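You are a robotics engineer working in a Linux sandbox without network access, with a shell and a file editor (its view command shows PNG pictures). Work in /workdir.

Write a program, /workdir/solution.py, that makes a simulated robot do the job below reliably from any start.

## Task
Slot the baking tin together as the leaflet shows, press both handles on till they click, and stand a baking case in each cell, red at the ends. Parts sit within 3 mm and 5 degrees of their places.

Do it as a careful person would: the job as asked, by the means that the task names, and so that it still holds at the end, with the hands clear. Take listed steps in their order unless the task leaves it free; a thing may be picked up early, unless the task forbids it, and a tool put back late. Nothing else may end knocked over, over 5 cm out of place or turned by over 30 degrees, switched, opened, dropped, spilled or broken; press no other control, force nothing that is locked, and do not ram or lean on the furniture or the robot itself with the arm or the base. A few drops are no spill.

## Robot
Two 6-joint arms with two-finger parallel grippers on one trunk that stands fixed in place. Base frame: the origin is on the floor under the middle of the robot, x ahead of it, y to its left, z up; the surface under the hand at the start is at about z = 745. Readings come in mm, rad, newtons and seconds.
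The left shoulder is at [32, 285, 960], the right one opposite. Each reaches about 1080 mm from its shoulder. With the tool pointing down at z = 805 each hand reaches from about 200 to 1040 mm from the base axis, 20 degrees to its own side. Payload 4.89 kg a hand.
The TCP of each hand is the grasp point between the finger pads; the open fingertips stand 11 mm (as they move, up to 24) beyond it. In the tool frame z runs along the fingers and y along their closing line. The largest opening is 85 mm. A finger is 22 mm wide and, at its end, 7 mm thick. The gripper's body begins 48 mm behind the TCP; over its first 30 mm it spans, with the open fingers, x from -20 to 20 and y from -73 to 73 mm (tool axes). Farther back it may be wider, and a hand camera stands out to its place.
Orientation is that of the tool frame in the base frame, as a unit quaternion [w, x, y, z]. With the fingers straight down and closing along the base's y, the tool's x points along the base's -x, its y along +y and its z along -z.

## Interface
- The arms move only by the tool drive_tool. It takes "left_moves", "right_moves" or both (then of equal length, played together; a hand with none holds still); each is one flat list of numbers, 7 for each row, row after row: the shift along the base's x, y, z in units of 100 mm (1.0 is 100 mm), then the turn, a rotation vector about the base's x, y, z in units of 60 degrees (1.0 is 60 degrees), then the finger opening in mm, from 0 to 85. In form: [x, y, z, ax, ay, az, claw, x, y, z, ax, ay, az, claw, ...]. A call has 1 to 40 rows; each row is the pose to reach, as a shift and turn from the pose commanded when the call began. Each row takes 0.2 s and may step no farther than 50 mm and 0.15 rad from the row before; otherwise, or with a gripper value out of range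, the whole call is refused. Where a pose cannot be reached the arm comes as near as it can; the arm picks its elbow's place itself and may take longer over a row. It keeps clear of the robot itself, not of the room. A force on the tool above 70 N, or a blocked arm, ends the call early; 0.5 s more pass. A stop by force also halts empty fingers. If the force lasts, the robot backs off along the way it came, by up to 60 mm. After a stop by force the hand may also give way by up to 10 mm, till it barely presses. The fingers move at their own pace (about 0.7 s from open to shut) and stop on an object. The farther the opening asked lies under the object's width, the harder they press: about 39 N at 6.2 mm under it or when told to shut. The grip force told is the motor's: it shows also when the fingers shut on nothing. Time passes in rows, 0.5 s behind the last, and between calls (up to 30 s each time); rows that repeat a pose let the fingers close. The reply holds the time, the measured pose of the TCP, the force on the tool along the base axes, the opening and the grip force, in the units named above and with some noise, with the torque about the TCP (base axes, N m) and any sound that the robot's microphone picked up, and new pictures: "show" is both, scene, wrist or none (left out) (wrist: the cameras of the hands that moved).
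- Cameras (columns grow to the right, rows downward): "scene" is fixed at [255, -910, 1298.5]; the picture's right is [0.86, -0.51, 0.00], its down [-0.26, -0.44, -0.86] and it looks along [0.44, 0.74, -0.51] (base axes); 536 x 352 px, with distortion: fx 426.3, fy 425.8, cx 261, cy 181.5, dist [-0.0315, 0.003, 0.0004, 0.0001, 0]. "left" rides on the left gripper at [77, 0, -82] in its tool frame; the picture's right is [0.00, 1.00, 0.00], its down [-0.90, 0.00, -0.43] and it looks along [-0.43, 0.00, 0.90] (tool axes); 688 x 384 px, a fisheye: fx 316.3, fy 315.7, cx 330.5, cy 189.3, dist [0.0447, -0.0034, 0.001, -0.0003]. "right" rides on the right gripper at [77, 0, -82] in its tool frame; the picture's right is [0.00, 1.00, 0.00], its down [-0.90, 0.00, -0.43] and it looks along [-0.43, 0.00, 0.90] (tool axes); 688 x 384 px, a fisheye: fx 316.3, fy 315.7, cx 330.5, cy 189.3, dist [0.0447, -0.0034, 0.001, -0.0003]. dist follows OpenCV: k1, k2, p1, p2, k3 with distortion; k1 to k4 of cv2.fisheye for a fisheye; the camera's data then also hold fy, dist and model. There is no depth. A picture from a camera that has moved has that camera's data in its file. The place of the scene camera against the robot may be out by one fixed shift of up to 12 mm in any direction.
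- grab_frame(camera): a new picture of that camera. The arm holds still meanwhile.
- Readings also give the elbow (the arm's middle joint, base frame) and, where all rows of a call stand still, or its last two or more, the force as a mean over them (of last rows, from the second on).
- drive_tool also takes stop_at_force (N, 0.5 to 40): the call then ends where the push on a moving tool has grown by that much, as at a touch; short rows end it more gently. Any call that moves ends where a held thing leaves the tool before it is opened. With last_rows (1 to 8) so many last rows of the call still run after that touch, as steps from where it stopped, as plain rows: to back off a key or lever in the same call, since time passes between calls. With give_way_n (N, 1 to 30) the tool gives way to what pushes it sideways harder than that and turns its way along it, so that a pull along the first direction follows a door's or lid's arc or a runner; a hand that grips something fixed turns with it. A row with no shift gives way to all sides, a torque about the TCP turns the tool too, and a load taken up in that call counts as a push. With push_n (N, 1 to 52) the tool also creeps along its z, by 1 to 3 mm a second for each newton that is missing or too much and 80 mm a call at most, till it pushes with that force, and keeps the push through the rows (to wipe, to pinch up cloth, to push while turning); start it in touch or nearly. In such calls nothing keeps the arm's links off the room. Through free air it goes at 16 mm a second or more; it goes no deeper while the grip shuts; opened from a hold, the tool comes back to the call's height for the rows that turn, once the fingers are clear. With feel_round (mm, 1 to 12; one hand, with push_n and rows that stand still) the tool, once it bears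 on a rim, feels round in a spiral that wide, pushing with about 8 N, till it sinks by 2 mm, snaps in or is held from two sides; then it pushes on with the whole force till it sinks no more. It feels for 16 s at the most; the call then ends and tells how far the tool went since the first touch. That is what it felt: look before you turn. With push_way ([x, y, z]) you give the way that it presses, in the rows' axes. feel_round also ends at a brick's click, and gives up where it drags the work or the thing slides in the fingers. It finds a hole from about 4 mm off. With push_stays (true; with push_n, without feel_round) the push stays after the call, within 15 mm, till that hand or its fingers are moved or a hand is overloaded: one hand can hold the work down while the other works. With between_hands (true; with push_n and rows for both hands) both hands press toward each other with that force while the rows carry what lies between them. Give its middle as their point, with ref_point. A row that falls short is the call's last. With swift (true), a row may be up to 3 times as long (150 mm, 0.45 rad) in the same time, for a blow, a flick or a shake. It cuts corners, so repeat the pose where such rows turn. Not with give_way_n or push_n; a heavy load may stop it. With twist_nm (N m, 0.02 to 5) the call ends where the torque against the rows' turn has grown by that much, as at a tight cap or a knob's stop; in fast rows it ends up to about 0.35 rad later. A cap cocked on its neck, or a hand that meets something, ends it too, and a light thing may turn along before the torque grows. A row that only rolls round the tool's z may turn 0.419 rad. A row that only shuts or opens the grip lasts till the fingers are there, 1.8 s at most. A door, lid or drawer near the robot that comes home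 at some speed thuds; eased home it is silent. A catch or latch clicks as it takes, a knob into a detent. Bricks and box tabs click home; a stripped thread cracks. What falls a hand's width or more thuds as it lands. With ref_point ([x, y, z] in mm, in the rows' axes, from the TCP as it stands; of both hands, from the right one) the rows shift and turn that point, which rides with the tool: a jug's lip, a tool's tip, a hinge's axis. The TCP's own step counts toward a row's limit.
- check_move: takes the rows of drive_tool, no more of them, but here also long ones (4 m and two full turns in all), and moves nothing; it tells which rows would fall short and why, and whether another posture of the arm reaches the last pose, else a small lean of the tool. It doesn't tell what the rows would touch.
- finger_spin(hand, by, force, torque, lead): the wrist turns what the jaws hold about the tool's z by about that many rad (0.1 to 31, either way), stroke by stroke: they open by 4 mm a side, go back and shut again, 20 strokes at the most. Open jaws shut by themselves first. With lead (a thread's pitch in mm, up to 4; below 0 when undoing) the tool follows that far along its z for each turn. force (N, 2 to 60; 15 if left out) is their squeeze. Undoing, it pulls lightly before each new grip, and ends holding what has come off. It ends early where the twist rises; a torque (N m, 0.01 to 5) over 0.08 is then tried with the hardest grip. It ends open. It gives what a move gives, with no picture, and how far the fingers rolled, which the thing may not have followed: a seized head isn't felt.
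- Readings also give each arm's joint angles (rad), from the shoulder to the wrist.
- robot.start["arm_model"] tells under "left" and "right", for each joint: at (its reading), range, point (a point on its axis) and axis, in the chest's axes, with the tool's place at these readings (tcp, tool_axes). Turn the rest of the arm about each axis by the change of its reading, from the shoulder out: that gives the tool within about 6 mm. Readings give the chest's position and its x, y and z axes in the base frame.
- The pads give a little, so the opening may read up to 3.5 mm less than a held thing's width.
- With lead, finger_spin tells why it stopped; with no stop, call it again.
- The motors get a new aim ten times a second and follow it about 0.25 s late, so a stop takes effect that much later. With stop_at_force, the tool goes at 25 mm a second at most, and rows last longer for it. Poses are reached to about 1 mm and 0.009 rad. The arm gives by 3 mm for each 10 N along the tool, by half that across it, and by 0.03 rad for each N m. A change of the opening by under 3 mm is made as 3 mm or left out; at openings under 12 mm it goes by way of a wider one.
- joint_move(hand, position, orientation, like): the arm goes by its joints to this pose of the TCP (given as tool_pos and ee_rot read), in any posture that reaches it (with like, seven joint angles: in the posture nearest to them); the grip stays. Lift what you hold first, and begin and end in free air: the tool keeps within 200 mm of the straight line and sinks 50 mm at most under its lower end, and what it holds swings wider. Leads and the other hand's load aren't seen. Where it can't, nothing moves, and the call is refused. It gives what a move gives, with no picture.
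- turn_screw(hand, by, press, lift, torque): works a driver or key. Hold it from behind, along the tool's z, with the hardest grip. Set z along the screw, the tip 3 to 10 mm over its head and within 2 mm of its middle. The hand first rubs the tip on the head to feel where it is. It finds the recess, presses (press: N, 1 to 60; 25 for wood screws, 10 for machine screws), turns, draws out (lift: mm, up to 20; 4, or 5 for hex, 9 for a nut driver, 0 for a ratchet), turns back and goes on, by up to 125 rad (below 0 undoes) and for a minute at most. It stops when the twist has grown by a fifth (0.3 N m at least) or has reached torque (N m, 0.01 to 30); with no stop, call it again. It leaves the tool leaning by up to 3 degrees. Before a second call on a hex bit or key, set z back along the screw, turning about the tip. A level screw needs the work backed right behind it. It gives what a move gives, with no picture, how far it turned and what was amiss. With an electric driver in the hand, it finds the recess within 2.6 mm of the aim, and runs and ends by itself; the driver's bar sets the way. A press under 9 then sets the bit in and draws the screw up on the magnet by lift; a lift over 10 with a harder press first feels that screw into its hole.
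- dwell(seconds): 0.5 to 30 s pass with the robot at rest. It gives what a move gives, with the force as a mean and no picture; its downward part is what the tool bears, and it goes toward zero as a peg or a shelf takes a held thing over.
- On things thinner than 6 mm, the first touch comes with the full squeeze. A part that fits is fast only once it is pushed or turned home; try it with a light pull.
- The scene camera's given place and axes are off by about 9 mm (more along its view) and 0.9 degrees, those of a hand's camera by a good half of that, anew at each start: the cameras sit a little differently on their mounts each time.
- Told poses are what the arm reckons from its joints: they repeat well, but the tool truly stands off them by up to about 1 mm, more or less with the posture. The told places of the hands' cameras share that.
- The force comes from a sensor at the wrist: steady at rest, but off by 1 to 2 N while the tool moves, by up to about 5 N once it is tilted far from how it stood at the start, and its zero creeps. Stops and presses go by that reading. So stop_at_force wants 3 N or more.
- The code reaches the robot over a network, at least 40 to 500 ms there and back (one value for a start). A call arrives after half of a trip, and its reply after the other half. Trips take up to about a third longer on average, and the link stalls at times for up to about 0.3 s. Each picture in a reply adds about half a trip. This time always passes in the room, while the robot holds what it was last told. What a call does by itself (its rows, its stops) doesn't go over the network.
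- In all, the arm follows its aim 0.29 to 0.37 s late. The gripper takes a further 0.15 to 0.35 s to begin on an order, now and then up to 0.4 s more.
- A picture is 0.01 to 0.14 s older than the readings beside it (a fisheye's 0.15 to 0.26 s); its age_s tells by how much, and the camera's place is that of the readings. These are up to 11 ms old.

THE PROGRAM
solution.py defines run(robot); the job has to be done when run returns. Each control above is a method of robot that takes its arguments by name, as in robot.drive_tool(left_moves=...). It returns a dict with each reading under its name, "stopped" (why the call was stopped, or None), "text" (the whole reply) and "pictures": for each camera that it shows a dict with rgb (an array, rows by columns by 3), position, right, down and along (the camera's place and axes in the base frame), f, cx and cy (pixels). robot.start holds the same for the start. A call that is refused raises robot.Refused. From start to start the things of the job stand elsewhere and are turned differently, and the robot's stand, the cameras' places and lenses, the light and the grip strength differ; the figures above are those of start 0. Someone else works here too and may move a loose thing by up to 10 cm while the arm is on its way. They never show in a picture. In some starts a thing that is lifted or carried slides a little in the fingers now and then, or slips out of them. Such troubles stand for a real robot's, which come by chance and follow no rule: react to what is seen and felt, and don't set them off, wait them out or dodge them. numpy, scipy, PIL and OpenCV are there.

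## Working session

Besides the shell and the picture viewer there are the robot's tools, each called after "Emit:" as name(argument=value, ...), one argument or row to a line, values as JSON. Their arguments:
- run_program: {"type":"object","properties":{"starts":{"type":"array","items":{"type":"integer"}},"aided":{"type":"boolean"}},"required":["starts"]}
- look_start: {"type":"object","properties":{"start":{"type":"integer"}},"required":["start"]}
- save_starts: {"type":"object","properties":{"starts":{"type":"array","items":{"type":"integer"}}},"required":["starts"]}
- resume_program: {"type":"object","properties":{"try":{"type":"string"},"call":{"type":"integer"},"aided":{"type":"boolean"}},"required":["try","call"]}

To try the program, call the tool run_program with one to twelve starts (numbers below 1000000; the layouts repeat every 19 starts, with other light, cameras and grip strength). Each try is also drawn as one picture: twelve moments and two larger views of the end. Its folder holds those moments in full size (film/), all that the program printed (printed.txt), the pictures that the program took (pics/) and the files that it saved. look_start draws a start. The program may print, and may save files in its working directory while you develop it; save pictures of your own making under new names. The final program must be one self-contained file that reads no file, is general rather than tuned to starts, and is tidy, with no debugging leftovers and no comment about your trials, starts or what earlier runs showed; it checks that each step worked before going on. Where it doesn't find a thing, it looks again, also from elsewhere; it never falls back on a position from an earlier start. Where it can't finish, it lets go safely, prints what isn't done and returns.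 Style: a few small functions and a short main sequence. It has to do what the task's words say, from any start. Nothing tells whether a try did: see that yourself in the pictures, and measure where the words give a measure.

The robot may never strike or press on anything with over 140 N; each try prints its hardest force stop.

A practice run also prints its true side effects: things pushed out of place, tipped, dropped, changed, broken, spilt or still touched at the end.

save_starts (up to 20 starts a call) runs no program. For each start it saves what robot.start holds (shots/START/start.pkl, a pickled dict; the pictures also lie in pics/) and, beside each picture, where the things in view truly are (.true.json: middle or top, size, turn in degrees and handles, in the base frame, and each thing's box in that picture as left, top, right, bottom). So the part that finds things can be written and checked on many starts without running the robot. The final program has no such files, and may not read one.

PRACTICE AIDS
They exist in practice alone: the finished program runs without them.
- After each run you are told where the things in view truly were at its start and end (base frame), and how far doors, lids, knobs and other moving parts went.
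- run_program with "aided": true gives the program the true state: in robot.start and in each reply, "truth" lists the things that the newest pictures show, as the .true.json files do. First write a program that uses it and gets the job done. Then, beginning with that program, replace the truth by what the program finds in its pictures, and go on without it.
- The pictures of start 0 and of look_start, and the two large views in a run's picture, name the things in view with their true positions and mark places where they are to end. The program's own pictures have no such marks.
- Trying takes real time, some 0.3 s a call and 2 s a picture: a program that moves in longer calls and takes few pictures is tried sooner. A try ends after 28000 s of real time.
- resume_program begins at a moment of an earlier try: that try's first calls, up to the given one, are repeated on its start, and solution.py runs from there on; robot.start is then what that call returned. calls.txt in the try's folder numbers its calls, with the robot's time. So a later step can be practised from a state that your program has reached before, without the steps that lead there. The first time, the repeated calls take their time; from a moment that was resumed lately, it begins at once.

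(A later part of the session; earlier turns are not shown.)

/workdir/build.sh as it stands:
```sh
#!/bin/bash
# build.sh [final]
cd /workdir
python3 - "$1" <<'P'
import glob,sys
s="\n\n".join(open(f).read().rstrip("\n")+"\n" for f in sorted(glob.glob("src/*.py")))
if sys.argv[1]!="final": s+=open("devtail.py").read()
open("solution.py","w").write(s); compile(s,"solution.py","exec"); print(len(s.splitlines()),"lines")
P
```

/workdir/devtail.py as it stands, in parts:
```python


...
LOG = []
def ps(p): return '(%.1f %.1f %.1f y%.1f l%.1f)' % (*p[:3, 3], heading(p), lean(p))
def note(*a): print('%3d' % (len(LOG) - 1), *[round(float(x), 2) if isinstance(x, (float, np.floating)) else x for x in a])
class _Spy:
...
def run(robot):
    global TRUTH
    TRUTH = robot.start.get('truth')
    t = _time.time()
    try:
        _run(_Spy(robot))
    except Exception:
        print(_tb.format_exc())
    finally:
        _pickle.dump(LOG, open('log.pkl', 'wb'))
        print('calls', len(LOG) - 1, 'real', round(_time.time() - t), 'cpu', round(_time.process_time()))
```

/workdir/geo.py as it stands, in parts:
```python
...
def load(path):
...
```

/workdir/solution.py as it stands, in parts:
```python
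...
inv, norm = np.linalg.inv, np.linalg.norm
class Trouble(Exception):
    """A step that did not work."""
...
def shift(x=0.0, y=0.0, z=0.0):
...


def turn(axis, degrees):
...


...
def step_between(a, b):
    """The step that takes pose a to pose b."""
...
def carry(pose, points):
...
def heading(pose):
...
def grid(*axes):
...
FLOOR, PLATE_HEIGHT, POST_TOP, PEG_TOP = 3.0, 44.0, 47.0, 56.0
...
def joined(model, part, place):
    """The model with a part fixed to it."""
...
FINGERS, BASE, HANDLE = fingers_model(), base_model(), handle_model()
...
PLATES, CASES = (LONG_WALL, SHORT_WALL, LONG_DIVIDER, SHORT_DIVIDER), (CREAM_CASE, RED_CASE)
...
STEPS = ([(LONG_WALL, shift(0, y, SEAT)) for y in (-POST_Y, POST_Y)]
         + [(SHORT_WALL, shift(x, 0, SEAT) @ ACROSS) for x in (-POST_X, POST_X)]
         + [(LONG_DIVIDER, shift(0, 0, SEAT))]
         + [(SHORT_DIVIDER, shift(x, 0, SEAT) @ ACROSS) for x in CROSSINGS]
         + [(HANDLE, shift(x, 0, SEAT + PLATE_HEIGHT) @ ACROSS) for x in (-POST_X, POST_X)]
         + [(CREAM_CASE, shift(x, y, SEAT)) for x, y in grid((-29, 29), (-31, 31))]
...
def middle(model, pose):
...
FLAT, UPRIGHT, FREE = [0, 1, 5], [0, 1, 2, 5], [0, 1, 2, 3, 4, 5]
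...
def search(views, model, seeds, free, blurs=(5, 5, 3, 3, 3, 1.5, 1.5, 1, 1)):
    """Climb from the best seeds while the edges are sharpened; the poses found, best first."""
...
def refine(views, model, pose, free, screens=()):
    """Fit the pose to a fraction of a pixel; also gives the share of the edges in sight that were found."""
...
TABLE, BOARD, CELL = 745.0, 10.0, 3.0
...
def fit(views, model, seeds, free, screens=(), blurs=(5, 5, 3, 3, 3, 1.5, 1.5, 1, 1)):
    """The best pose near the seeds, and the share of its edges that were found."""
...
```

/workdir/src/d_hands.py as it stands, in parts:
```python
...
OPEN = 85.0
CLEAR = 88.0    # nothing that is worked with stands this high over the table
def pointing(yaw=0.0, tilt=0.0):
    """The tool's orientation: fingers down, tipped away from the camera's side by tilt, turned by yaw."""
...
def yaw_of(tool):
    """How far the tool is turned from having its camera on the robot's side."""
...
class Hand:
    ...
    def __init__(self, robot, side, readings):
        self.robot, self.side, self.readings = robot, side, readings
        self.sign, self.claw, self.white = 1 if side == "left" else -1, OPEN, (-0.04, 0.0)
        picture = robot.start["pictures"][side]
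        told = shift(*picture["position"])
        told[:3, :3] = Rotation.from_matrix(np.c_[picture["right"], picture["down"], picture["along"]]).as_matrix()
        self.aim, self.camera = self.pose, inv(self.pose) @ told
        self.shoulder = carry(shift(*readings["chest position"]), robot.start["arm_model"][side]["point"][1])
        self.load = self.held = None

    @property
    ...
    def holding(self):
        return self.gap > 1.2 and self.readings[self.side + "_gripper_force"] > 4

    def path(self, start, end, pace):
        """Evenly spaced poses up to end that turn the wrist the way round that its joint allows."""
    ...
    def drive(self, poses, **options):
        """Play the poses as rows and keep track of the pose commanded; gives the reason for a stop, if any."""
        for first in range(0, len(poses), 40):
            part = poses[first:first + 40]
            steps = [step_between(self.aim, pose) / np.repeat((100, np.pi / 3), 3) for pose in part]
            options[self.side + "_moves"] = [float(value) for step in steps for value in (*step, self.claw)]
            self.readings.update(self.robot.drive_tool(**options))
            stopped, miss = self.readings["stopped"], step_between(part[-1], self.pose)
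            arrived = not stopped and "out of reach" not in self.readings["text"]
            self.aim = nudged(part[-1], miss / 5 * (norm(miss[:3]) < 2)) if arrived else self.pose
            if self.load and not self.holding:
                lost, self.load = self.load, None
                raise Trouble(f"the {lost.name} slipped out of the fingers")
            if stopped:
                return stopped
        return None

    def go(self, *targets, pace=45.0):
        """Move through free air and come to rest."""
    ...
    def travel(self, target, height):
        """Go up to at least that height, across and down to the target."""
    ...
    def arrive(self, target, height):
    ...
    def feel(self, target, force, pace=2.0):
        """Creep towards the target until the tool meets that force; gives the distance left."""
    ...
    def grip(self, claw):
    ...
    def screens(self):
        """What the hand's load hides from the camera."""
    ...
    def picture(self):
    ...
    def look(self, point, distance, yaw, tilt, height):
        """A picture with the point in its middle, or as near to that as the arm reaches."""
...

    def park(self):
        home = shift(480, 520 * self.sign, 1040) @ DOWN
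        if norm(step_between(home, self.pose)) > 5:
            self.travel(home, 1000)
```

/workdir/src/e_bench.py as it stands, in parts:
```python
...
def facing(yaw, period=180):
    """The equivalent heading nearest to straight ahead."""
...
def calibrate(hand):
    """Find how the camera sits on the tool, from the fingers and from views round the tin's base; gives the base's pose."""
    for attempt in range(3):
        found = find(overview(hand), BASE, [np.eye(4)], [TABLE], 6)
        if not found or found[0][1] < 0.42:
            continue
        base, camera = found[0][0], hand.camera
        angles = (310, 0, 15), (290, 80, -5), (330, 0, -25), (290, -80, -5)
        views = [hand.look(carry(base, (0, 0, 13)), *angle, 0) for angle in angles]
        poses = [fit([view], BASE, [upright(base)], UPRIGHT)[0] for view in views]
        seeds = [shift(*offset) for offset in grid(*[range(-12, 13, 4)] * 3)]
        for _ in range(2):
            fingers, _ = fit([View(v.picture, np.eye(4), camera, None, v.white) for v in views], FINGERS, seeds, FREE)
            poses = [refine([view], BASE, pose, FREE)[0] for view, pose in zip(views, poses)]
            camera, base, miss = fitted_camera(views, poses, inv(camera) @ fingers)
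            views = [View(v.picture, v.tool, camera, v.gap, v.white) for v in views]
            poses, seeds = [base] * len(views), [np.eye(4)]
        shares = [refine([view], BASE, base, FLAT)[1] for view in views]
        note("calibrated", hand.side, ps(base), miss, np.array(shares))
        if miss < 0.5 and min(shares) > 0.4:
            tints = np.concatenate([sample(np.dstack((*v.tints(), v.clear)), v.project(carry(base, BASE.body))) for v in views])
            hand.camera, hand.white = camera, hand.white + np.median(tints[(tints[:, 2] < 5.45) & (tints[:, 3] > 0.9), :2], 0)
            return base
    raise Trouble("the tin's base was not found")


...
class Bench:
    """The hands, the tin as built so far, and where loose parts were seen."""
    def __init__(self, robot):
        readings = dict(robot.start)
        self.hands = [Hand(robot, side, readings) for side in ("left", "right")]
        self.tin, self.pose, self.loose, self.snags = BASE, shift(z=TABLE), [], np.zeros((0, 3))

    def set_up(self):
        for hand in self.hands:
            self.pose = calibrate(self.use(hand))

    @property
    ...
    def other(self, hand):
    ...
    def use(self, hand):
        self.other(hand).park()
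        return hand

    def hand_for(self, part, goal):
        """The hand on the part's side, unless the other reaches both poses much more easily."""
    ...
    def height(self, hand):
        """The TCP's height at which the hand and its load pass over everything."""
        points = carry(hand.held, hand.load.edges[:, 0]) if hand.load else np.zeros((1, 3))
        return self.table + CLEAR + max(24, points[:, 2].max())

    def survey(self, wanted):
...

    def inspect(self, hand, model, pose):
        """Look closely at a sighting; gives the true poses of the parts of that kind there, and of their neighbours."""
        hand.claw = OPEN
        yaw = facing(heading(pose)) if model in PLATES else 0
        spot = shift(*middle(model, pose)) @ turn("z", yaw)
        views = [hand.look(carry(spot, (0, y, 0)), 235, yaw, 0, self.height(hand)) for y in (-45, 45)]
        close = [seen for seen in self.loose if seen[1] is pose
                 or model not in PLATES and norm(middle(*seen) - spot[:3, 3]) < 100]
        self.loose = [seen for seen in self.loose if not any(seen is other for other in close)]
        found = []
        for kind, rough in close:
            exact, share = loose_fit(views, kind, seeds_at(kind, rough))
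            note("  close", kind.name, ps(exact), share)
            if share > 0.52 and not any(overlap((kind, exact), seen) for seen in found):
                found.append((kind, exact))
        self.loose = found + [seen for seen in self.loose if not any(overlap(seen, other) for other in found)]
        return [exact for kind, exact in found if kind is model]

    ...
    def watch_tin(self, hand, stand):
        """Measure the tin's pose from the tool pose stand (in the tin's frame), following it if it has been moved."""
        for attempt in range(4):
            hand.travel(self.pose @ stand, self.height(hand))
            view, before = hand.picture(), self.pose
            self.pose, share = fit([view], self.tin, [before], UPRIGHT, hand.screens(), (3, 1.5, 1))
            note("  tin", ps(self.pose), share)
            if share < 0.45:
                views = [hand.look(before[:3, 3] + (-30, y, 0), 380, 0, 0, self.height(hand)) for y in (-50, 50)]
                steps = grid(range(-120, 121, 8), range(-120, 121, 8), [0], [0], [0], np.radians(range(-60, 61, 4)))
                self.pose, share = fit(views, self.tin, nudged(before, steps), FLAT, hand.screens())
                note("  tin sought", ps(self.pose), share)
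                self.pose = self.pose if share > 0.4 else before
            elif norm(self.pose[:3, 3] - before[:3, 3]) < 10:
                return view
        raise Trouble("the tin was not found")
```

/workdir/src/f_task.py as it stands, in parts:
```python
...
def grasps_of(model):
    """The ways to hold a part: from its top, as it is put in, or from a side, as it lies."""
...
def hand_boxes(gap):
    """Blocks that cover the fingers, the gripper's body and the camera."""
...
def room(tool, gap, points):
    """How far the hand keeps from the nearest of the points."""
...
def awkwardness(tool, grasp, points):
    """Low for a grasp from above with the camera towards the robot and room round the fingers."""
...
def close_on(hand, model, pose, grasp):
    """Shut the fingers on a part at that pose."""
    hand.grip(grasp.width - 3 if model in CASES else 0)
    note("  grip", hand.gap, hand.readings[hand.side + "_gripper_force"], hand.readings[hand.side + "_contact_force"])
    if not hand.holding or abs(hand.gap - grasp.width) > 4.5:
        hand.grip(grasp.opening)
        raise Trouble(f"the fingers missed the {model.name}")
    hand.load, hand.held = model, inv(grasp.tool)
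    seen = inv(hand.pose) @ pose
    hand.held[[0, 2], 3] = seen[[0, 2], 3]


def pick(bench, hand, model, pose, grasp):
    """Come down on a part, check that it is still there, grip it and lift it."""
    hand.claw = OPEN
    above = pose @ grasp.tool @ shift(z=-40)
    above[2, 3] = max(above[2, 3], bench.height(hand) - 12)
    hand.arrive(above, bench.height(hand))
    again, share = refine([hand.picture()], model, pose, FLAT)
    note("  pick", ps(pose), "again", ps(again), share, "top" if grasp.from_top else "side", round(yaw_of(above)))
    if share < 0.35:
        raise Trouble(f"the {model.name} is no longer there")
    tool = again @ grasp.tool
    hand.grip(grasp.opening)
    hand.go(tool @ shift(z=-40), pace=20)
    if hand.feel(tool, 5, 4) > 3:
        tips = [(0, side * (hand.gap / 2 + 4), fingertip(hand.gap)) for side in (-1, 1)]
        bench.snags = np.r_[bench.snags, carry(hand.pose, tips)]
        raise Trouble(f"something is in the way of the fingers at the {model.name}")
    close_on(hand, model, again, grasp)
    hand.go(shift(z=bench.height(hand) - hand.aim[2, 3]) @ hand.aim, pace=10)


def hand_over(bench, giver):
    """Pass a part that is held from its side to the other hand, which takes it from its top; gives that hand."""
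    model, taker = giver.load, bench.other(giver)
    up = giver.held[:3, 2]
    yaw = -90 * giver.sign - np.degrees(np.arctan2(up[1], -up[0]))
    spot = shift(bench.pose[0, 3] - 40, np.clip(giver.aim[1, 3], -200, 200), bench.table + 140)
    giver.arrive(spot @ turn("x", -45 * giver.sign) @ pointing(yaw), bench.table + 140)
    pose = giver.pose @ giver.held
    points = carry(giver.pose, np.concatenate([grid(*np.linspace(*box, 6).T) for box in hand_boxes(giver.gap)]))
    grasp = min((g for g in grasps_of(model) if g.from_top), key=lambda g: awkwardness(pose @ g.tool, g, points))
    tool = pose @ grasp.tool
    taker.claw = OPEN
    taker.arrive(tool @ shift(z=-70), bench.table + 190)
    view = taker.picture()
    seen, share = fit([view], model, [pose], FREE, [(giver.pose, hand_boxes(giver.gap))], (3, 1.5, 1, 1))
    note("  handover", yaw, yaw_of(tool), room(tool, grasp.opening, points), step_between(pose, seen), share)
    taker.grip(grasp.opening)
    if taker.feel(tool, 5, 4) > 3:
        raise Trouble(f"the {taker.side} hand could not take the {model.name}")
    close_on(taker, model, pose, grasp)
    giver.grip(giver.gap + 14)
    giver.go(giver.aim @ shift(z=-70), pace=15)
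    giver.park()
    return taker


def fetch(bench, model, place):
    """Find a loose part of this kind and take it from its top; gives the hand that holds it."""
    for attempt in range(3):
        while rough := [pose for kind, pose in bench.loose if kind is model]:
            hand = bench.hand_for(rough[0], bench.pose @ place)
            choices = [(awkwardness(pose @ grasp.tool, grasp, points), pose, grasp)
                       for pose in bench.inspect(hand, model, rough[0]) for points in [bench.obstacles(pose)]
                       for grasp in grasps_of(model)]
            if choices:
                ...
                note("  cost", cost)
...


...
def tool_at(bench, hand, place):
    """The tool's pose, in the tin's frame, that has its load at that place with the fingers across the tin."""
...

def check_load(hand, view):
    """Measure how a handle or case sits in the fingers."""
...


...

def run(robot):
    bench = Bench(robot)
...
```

View /workdir/tmp/o.png

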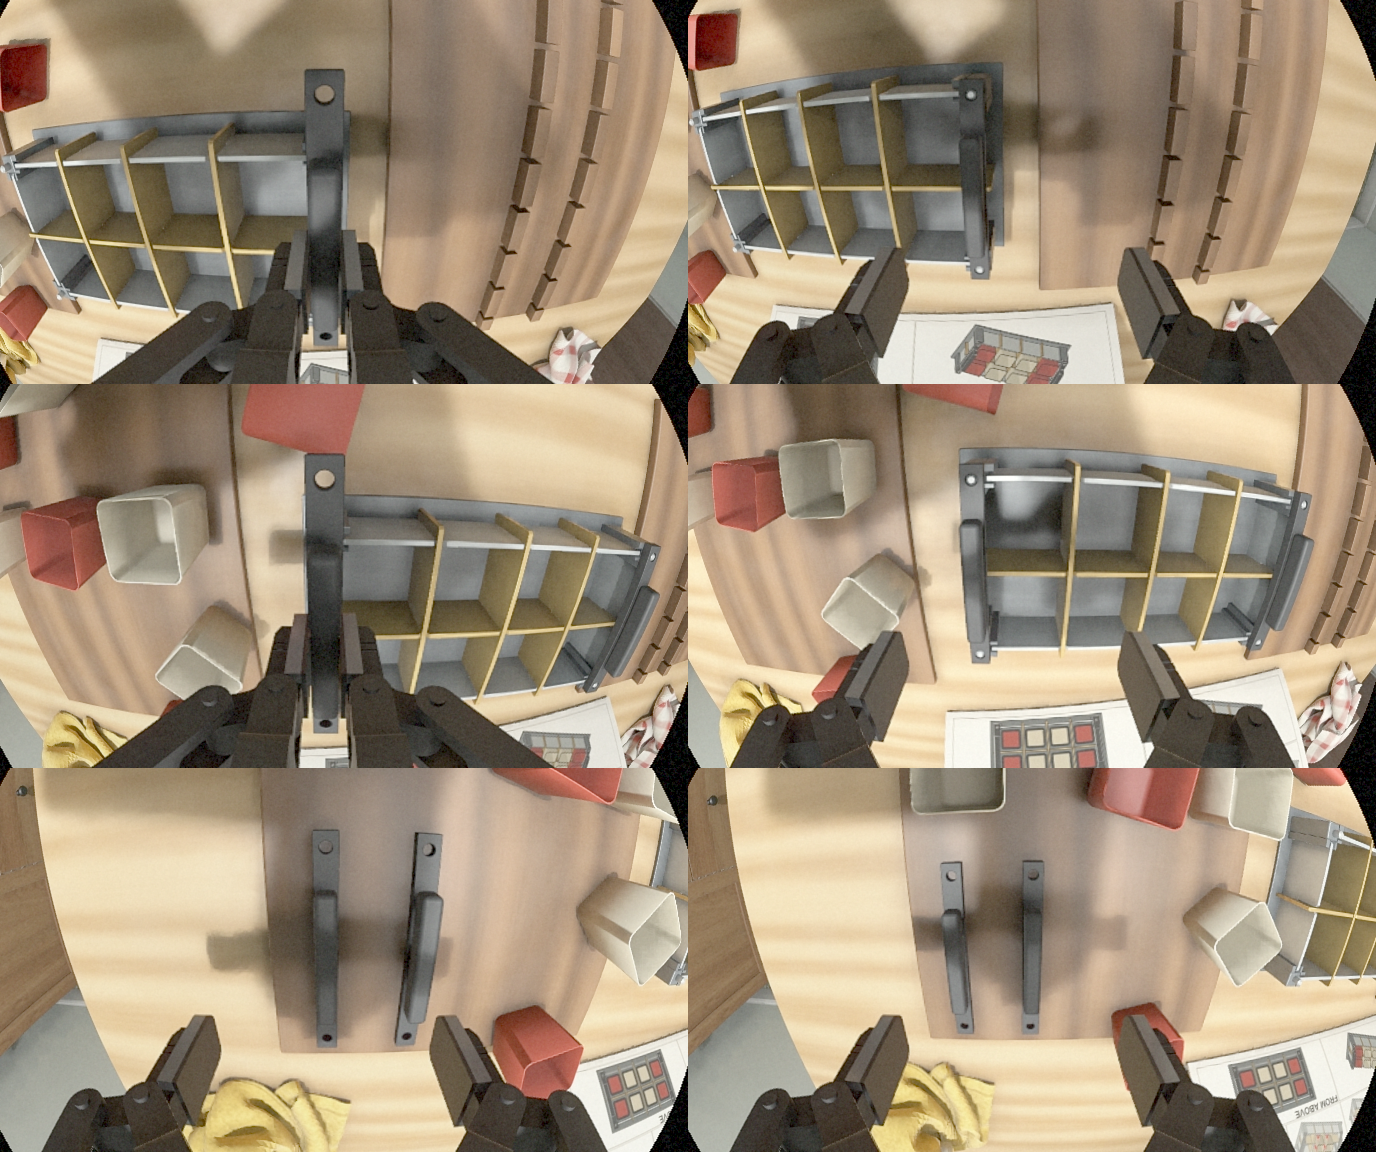

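```bash
cd /workdir
cp -r src tmp/src_008
python3 - <<'P'
import re
p='src/d_hands.py'; s=open(p).read()
s=s.replace('''        self.load = self.held = None
''','''        self.load = self.held = self.source = None    # the part in the fingers, its pose there, and where it lay
        self.sounds = ""
''')
s=s.replace('''        return self.gap > 1.2 and self.readings[self.side + "_gripper_force"] > 4
''','''        return self.gap > self.claw + 1.3 and self.readings[self.side + "_gripper_force"] > 2
''')
s=s.replace('''            self.readings.update(self.robot.drive_tool(**options))
            stopped, miss = self.readings["stopped"], step_between(part[-1], self.pose)
            arrived = not stopped and "out of reach" not in self.readings["text"]
''','''            reply = self.robot.drive_tool(**options)
            self.readings.update(reply)
            self.sounds += reply.get("heard") or ""
            stopped, miss = reply["stopped"], step_between(part[-1], self.pose)
            arrived = not stopped and "out of reach" not in reply["text"]
''')
s=s.replace('''    def park(self):''','''    def look_round(self, point):
        """Pictures of the point from four sides."""
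        self.claw = OPEN
        return [self.look(point, *angle, 0) for angle in ((310, 0, 15), (290, 80, -5), (330, 0, -25), (290, -80, -5))]

    def rise(self, height):
        if self.aim[2, 3] < height - 1:
            self.go(shift(z=height - self.aim[2, 3]) @ self.aim, pace=10)

    def park(self):''')
open(p,'w').write(s)

p='src/e_bench.py'; s=open(p).read()
s=s.replace('''        angles = (310, 0, 15), (290, 80, -5), (330, 0, -25), (290, -80, -5)
        views = [hand.look(carry(base, (0, 0, 13)), *angle, 0) for angle in angles]
''','''        views = hand.look_round(carry(base, (0, 0, 13)))
''')
s=s.replace('''        self.tin, self.pose, self.loose, self.snags = BASE, shift(z=TABLE), [], np.zeros((0, 3))

    def set_up(self):
        for hand in self.hands:
            self.pose = calibrate(self.use(hand))
''','''        self.busy, self.tin, self.pose = self.hands[0], BASE, shift(z=TABLE)
        self.loose, self.snags = [], np.zeros((0, 3))

    def set_up(self):
        first, second = (calibrate(self.use(hand)) for hand in self.hands)
        self.pose = shift(z=(first[2, 3] - second[2, 3]) / 2) @ second
''')
s=s.replace('''        self.other(hand).park()
        return hand
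''','''        self.other(hand).park()
        self.busy = hand
        return hand
''')
s=s.replace('''        points = carry(hand.held, hand.load.edges[:, 0]) if hand.load else np.zeros((1, 3))
        return self.table + CLEAR + max(24, points[:, 2].max())
''','''        points = carry(hand.held, hand.load.edges[:, 0]) if hand.load else np.zeros((1, 3))
        return self.table + CLEAR + max(24, points[:, 2].max(), -(points @ hand.aim[2, :3]).min())
''')
s=s.replace('''    def inspect(self, hand, model, pose):
        """Look closely at a sighting; gives the true poses of the parts of that kind there, and of their neighbours."""
        hand.claw = OPEN
        yaw = facing(heading(pose)) if model in PLATES else 0
        spot = shift(*middle(model, pose)) @ turn("z", yaw)
        views = [hand.look(carry(spot, (0, y, 0)), 235, yaw, 0, self.height(hand)) for y in (-45, 45)]
        close = [seen for seen in self.loose if seen[1] is pose
                 or model not in PLATES and norm(middle(*seen) - spot[:3, 3]) < 100]
''','''    def close_views(self, hand, model, pose):
        """A picture from either side of a part."""
        hand.claw = OPEN
        yaw = 0 if model in CASES else facing(heading(pose))
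        spot = shift(*middle(model, pose)) @ turn("z", yaw)
        return [hand.look(carry(spot, (0, y, 0)), 235, yaw, 0, self.height(hand)) for y in (-45, 45)]

    def inspect(self, hand, model, pose):
        """Look closely at a sighting; gives the true poses of the parts of that kind there, and of their neighbours."""
        views = self.close_views(hand, model, pose)
        close = [seen for seen in self.loose if seen[1] is pose
                 or model not in PLATES and norm(middle(*seen) - middle(model, pose)) < 100]
''')
s=s.replace('''            self.pose, share = fit([view], self.tin, [before], UPRIGHT, hand.screens(), (3, 1.5, 1))
            note("  tin", ps(self.pose), share)
''','''            seeds = [before, search([view], self.tin, [before], FLAT, (3, 1.5, 1))[0]]
            self.pose, share = max((refine([view], self.tin, seed, FLAT, hand.screens()) for seed in seeds), key=lambda f: f[1])
            note("  tin", ps(self.pose), share)
''')
open(p,'w').write(s)

p='src/f_task.py'; s=open(p).read()
s=s.replace("hand.grip(grasp.width - 3 if","hand.grip(grasp.width - 4.5 if")
s=s.replace('''    close_on(hand, model, again, grasp)
    hand.go(shift(z=bench.height(hand) - hand.aim[2, 3]) @ hand.aim, pace=10)
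''','''    close_on(hand, model, again, grasp)
    hand.source = again
    hand.rise(bench.height(hand))
''')
a=s.index('def hand_over'); b=s.index('def fetch')
s=s[:a]+'''def hand_over(bench, giver):
    """Pass a part that is held from its side to the other hand, which takes it from its top; gives that hand."""
    model, taker, up = giver.load, bench.other(giver), giver.held[:3, 2]
    level = pointing(-90 * giver.sign - np.degrees(np.arctan2(up[1], -up[0])))
    spot = shift(bench.pose[0, 3] - 40, np.clip(giver.aim[1, 3], -200, 200), bench.table + 150)
    giver.travel(spot @ level, bench.height(giver))
    giver.arrive(spot @ turn("x", -45 * giver.sign) @ level, 0)
    pose = giver.pose @ giver.held
    points = carry(giver.pose, np.concatenate([grid(*np.linspace(*box, 6).T) for box in hand_boxes(giver.gap)]))
    grasp = min((g for g in grasps_of(model) if g.from_top), key=lambda g: awkwardness(pose @ g.tool, g, points))
    taker.claw, views = OPEN, []
    for y in (-30, 30):
        taker.travel(pose @ grasp.tool @ shift(0, y, -75), bench.table + 200)
        views.append(taker.picture())
    seen, share = fit(views, model, [pose], FREE, [(giver.pose, hand_boxes(giver.gap))], (5, 3, 3, 1.5, 1, 1))
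    note("  handover", yaw_of(level), yaw_of(pose @ grasp.tool), room(pose @ grasp.tool, grasp.opening, points), step_between(pose, seen) * [1, 1, 1, 57, 57, 57], share)
    pose = seen if share > 0.45 else pose
    taker.claw = grasp.opening
    taker.arrive(pose @ grasp.tool @ shift(z=-45), 0)
    if taker.feel(pose @ grasp.tool, 5, 4) > 3:
        raise Trouble(f"the {taker.side} hand could not take the {model.name}")
    close_on(taker, model, pose, grasp)
    bench.busy, taker.source = taker, giver.source
    giver.grip(giver.gap + 14)
    giver.go(giver.aim @ shift(z=-70), pace=15)
    return bench.use(taker)


'''+s[b:]
a=s.index('def check_load'); b=s.index('def run(')
s=s[:a]+'''def press_on(hand, goal):
    """Press a handle down until it clicks; whether it did."""
    hand.sounds = ""
    for force in (28, 12, 12):
        hand.feel(shift(z=-20) @ goal, force, 1)
        note("  pressed", step_between(goal, hand.pose)[:3], hand.readings[hand.side + "_contact_force"], hand.sounds)
        if "snap" in hand.sounds:
            return True
    return False


def lower(bench, hand, place):
    """Lower the load into its place, trying a little to either side where it lands on an edge."""
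    model = hand.load
    goal = bench.pose @ tool_at(bench, hand, place)
    entry = 18 if model is HANDLE else PEG_TOP + 2 if model in PLATES else 72
    hand.arrive(shift(z=entry + 8) @ goal, 0)
    for x, y in ((0, 0), (1.3, 0), (-1.3, 0), (0, 1.3), (0, -1.3), (2.6, 0), (-2.6, 0)):
        aim = goal @ shift(x, y)
        hand.go(shift(z=entry) @ aim, pace=10)
        short = hand.feel(shift(z=-4) @ aim, 3 if model in CASES else 6, 2) - 4
        note("  lowered", short, step_between(goal, hand.pose)[:3], hand.readings[hand.side + "_contact_force"])
        if model in PLATES and 2 < short < 30:
            short = hand.feel(shift(z=-8) @ aim, 16, 1) - 8
            note("  pushed", short, step_between(goal, hand.pose)[:3], hand.readings[hand.side + "_contact_force"])
        if press_on(hand, aim) if model is HANDLE else short < 12:
            return
        hand.go(shift(z=entry) @ aim, pace=10)
    raise Trouble(f"the {model.name} does not go into its place")


def let_go(bench, hand):
    """Take the weight off the fingers, open them and lift the hand clear."""
    hand.claw, hand.load = hand.gap + (7 if hand.load in CASES else 14), None
    hand.drive([hand.pose] * 3)
    hand.rise(bench.height(hand))


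def put_in(bench, hand, place):
    tool = tool_at(bench, hand, place)
    bench.watch_tin(hand, shift(z=bench.height(hand) - bench.table - tool[2, 3]) @ tool @ shift(40))
    lower(bench, hand, place)
    let_go(bench, hand)


def check_seat(bench, hand, model, place):
    """Look whether the part sits at its place."""
    views = bench.close_views(hand, model, bench.pose @ place)
    tin, tin_share = refine(views, bench.tin, bench.pose, FLAT, [(bench.pose @ place, model.boxes)])
    for free in (FLAT, UPRIGHT, FREE):
        pose, share = fit(views, model, [tin @ place], free, [(tin, bench.tin.boxes)], (3, 1.5, 1))
        note("  seated", step_between(place, inv(tin) @ pose) * [1, 1, 1, 57, 57, 57], share, tin_share)


def install(bench, model, place):
    for attempt in range(4):
        note(model.name, place[:3, 3], bench.hands[0].readings["time"])
        try:
            hand = fetch(bench, model, place)
            put_in(bench, hand, place)
            check_seat(bench, hand, model, place)
            bench.tin = joined(bench.tin, model, place)
            return
        except Trouble as trouble:
            print(trouble)
            note("TROUBLE", trouble, bench.busy.pose[:3, 3])
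            for hand in bench.hands:
                if hand.load:
                    raise
            bench.loose = []
    raise Trouble(f"the {model.name} could not be put in")


'''+s[b:]
open(p,'w').write(s)

p='devtail.py'; s=open(p).read()
s=s.replace("def note(*a): print('%3d' % (len(LOG) - 1), *[round(float(x), 2) if isinstance(x, (float, np.floating)) else x for x in a])",
"_NOTES = []\ndef note(*a): _NOTES.append(' '.join(map(str, ['%3d' % (len(LOG) - 1), *[round(float(x), 2) if isinstance(x, (float, np.floating)) else x for x in a]])))")
s=s.replace("        print(_tb.format_exc())","        note(_tb.format_exc()); print(_tb.format_exc()[-200:])")
s=s.replace("        _pickle.dump(LOG","        open('notes.txt', 'w').write('\\n'.join(_NOTES) + '\\n')\n        _pickle.dump(LOG")
open(p,'w').write(s)
P
cat > tmp/hook_drops.py <<'P'

# ---- DEV: collect pictures of dropped parts
_put_in = put_in
def _dropped(bench, hand, model, tag):
    at = hand.pose[:3, 3].copy()
    hand.claw = OPEN
    hand.rise(bench.table + 140)
    views = hand.look_round(np.r_[at[:2], bench.table + 20])
    truth = LOG[-1][2].get('truth')
    DROPS.append(dict(tag=tag, model=model.name, at=at, side=hand.side, camera=hand.camera, white=hand.white, tin=bench.pose, built=list(BUILT),
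        loose=[(m.name, p) for m, p in bench.loose], views=[(v.picture, v.tool, v.gap) for v in views], truth=[r.get('truth') for n, k, r in LOG[-8:] if n == 'grab_frame']))
    _pickle.dump(DROPS, open('drops.pkl', 'wb'))
    note('DROP', tag, model.name, at)
DROPS, BUILT = [], []
def _run(robot):
    rng = np.random.default_rng(int(abs(robot.start['right_tool_pos'][0] * 10 + robot.start['pictures']['left']['f'] * 1000)))
    first = int(rng.choice([0, 1, 1, 2, 3, 4, 4, 5, 6, 8, 9, 10, 12, 14]))
    note('FIRST', first)
    bench = Bench(robot); bench.set_up()
    for k, (model, place) in enumerate(STEPS):
        if k < first:
            install(bench, model, place); BUILT.append(k); continue
        if len(DROPS) >= 4: break
        for attempt in range(3):
            try:
                hand = fetch(bench, model, place); break
            except Trouble as t:
                note('TROUBLE', t); bench.loose = []
        tool = tool_at(bench, hand, place)
        end = bench.pose @ shift(z=bench.height(hand) - bench.table - tool[2, 3]) @ tool
        rows = hand.path(hand.aim, end, 30)
        cut = int(rng.uniform(0.05, 1.15) * len(rows))
        rows = (rows + rows[-1:] * 8)[:cut + 3]
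        vals = [float(v) for i, p in enumerate(rows) for v in (*(step_between(hand.aim, p) / np.repeat((100, np.pi / 3), 3)), hand.claw if i < cut else hand.gap + 8)]
        hand.readings.update(robot.drive_tool(**{hand.side + '_moves': vals[:280]}))
        hand.aim, hand.load = hand.pose, None
        _dropped(bench, hand, model, 'dev')
P
./build.sh; cat tmp/hook_drops.py >> solution.py; python3 -c "compile(open('solution.py').read(),'s','exec')"
```

```text
1072 lines
```

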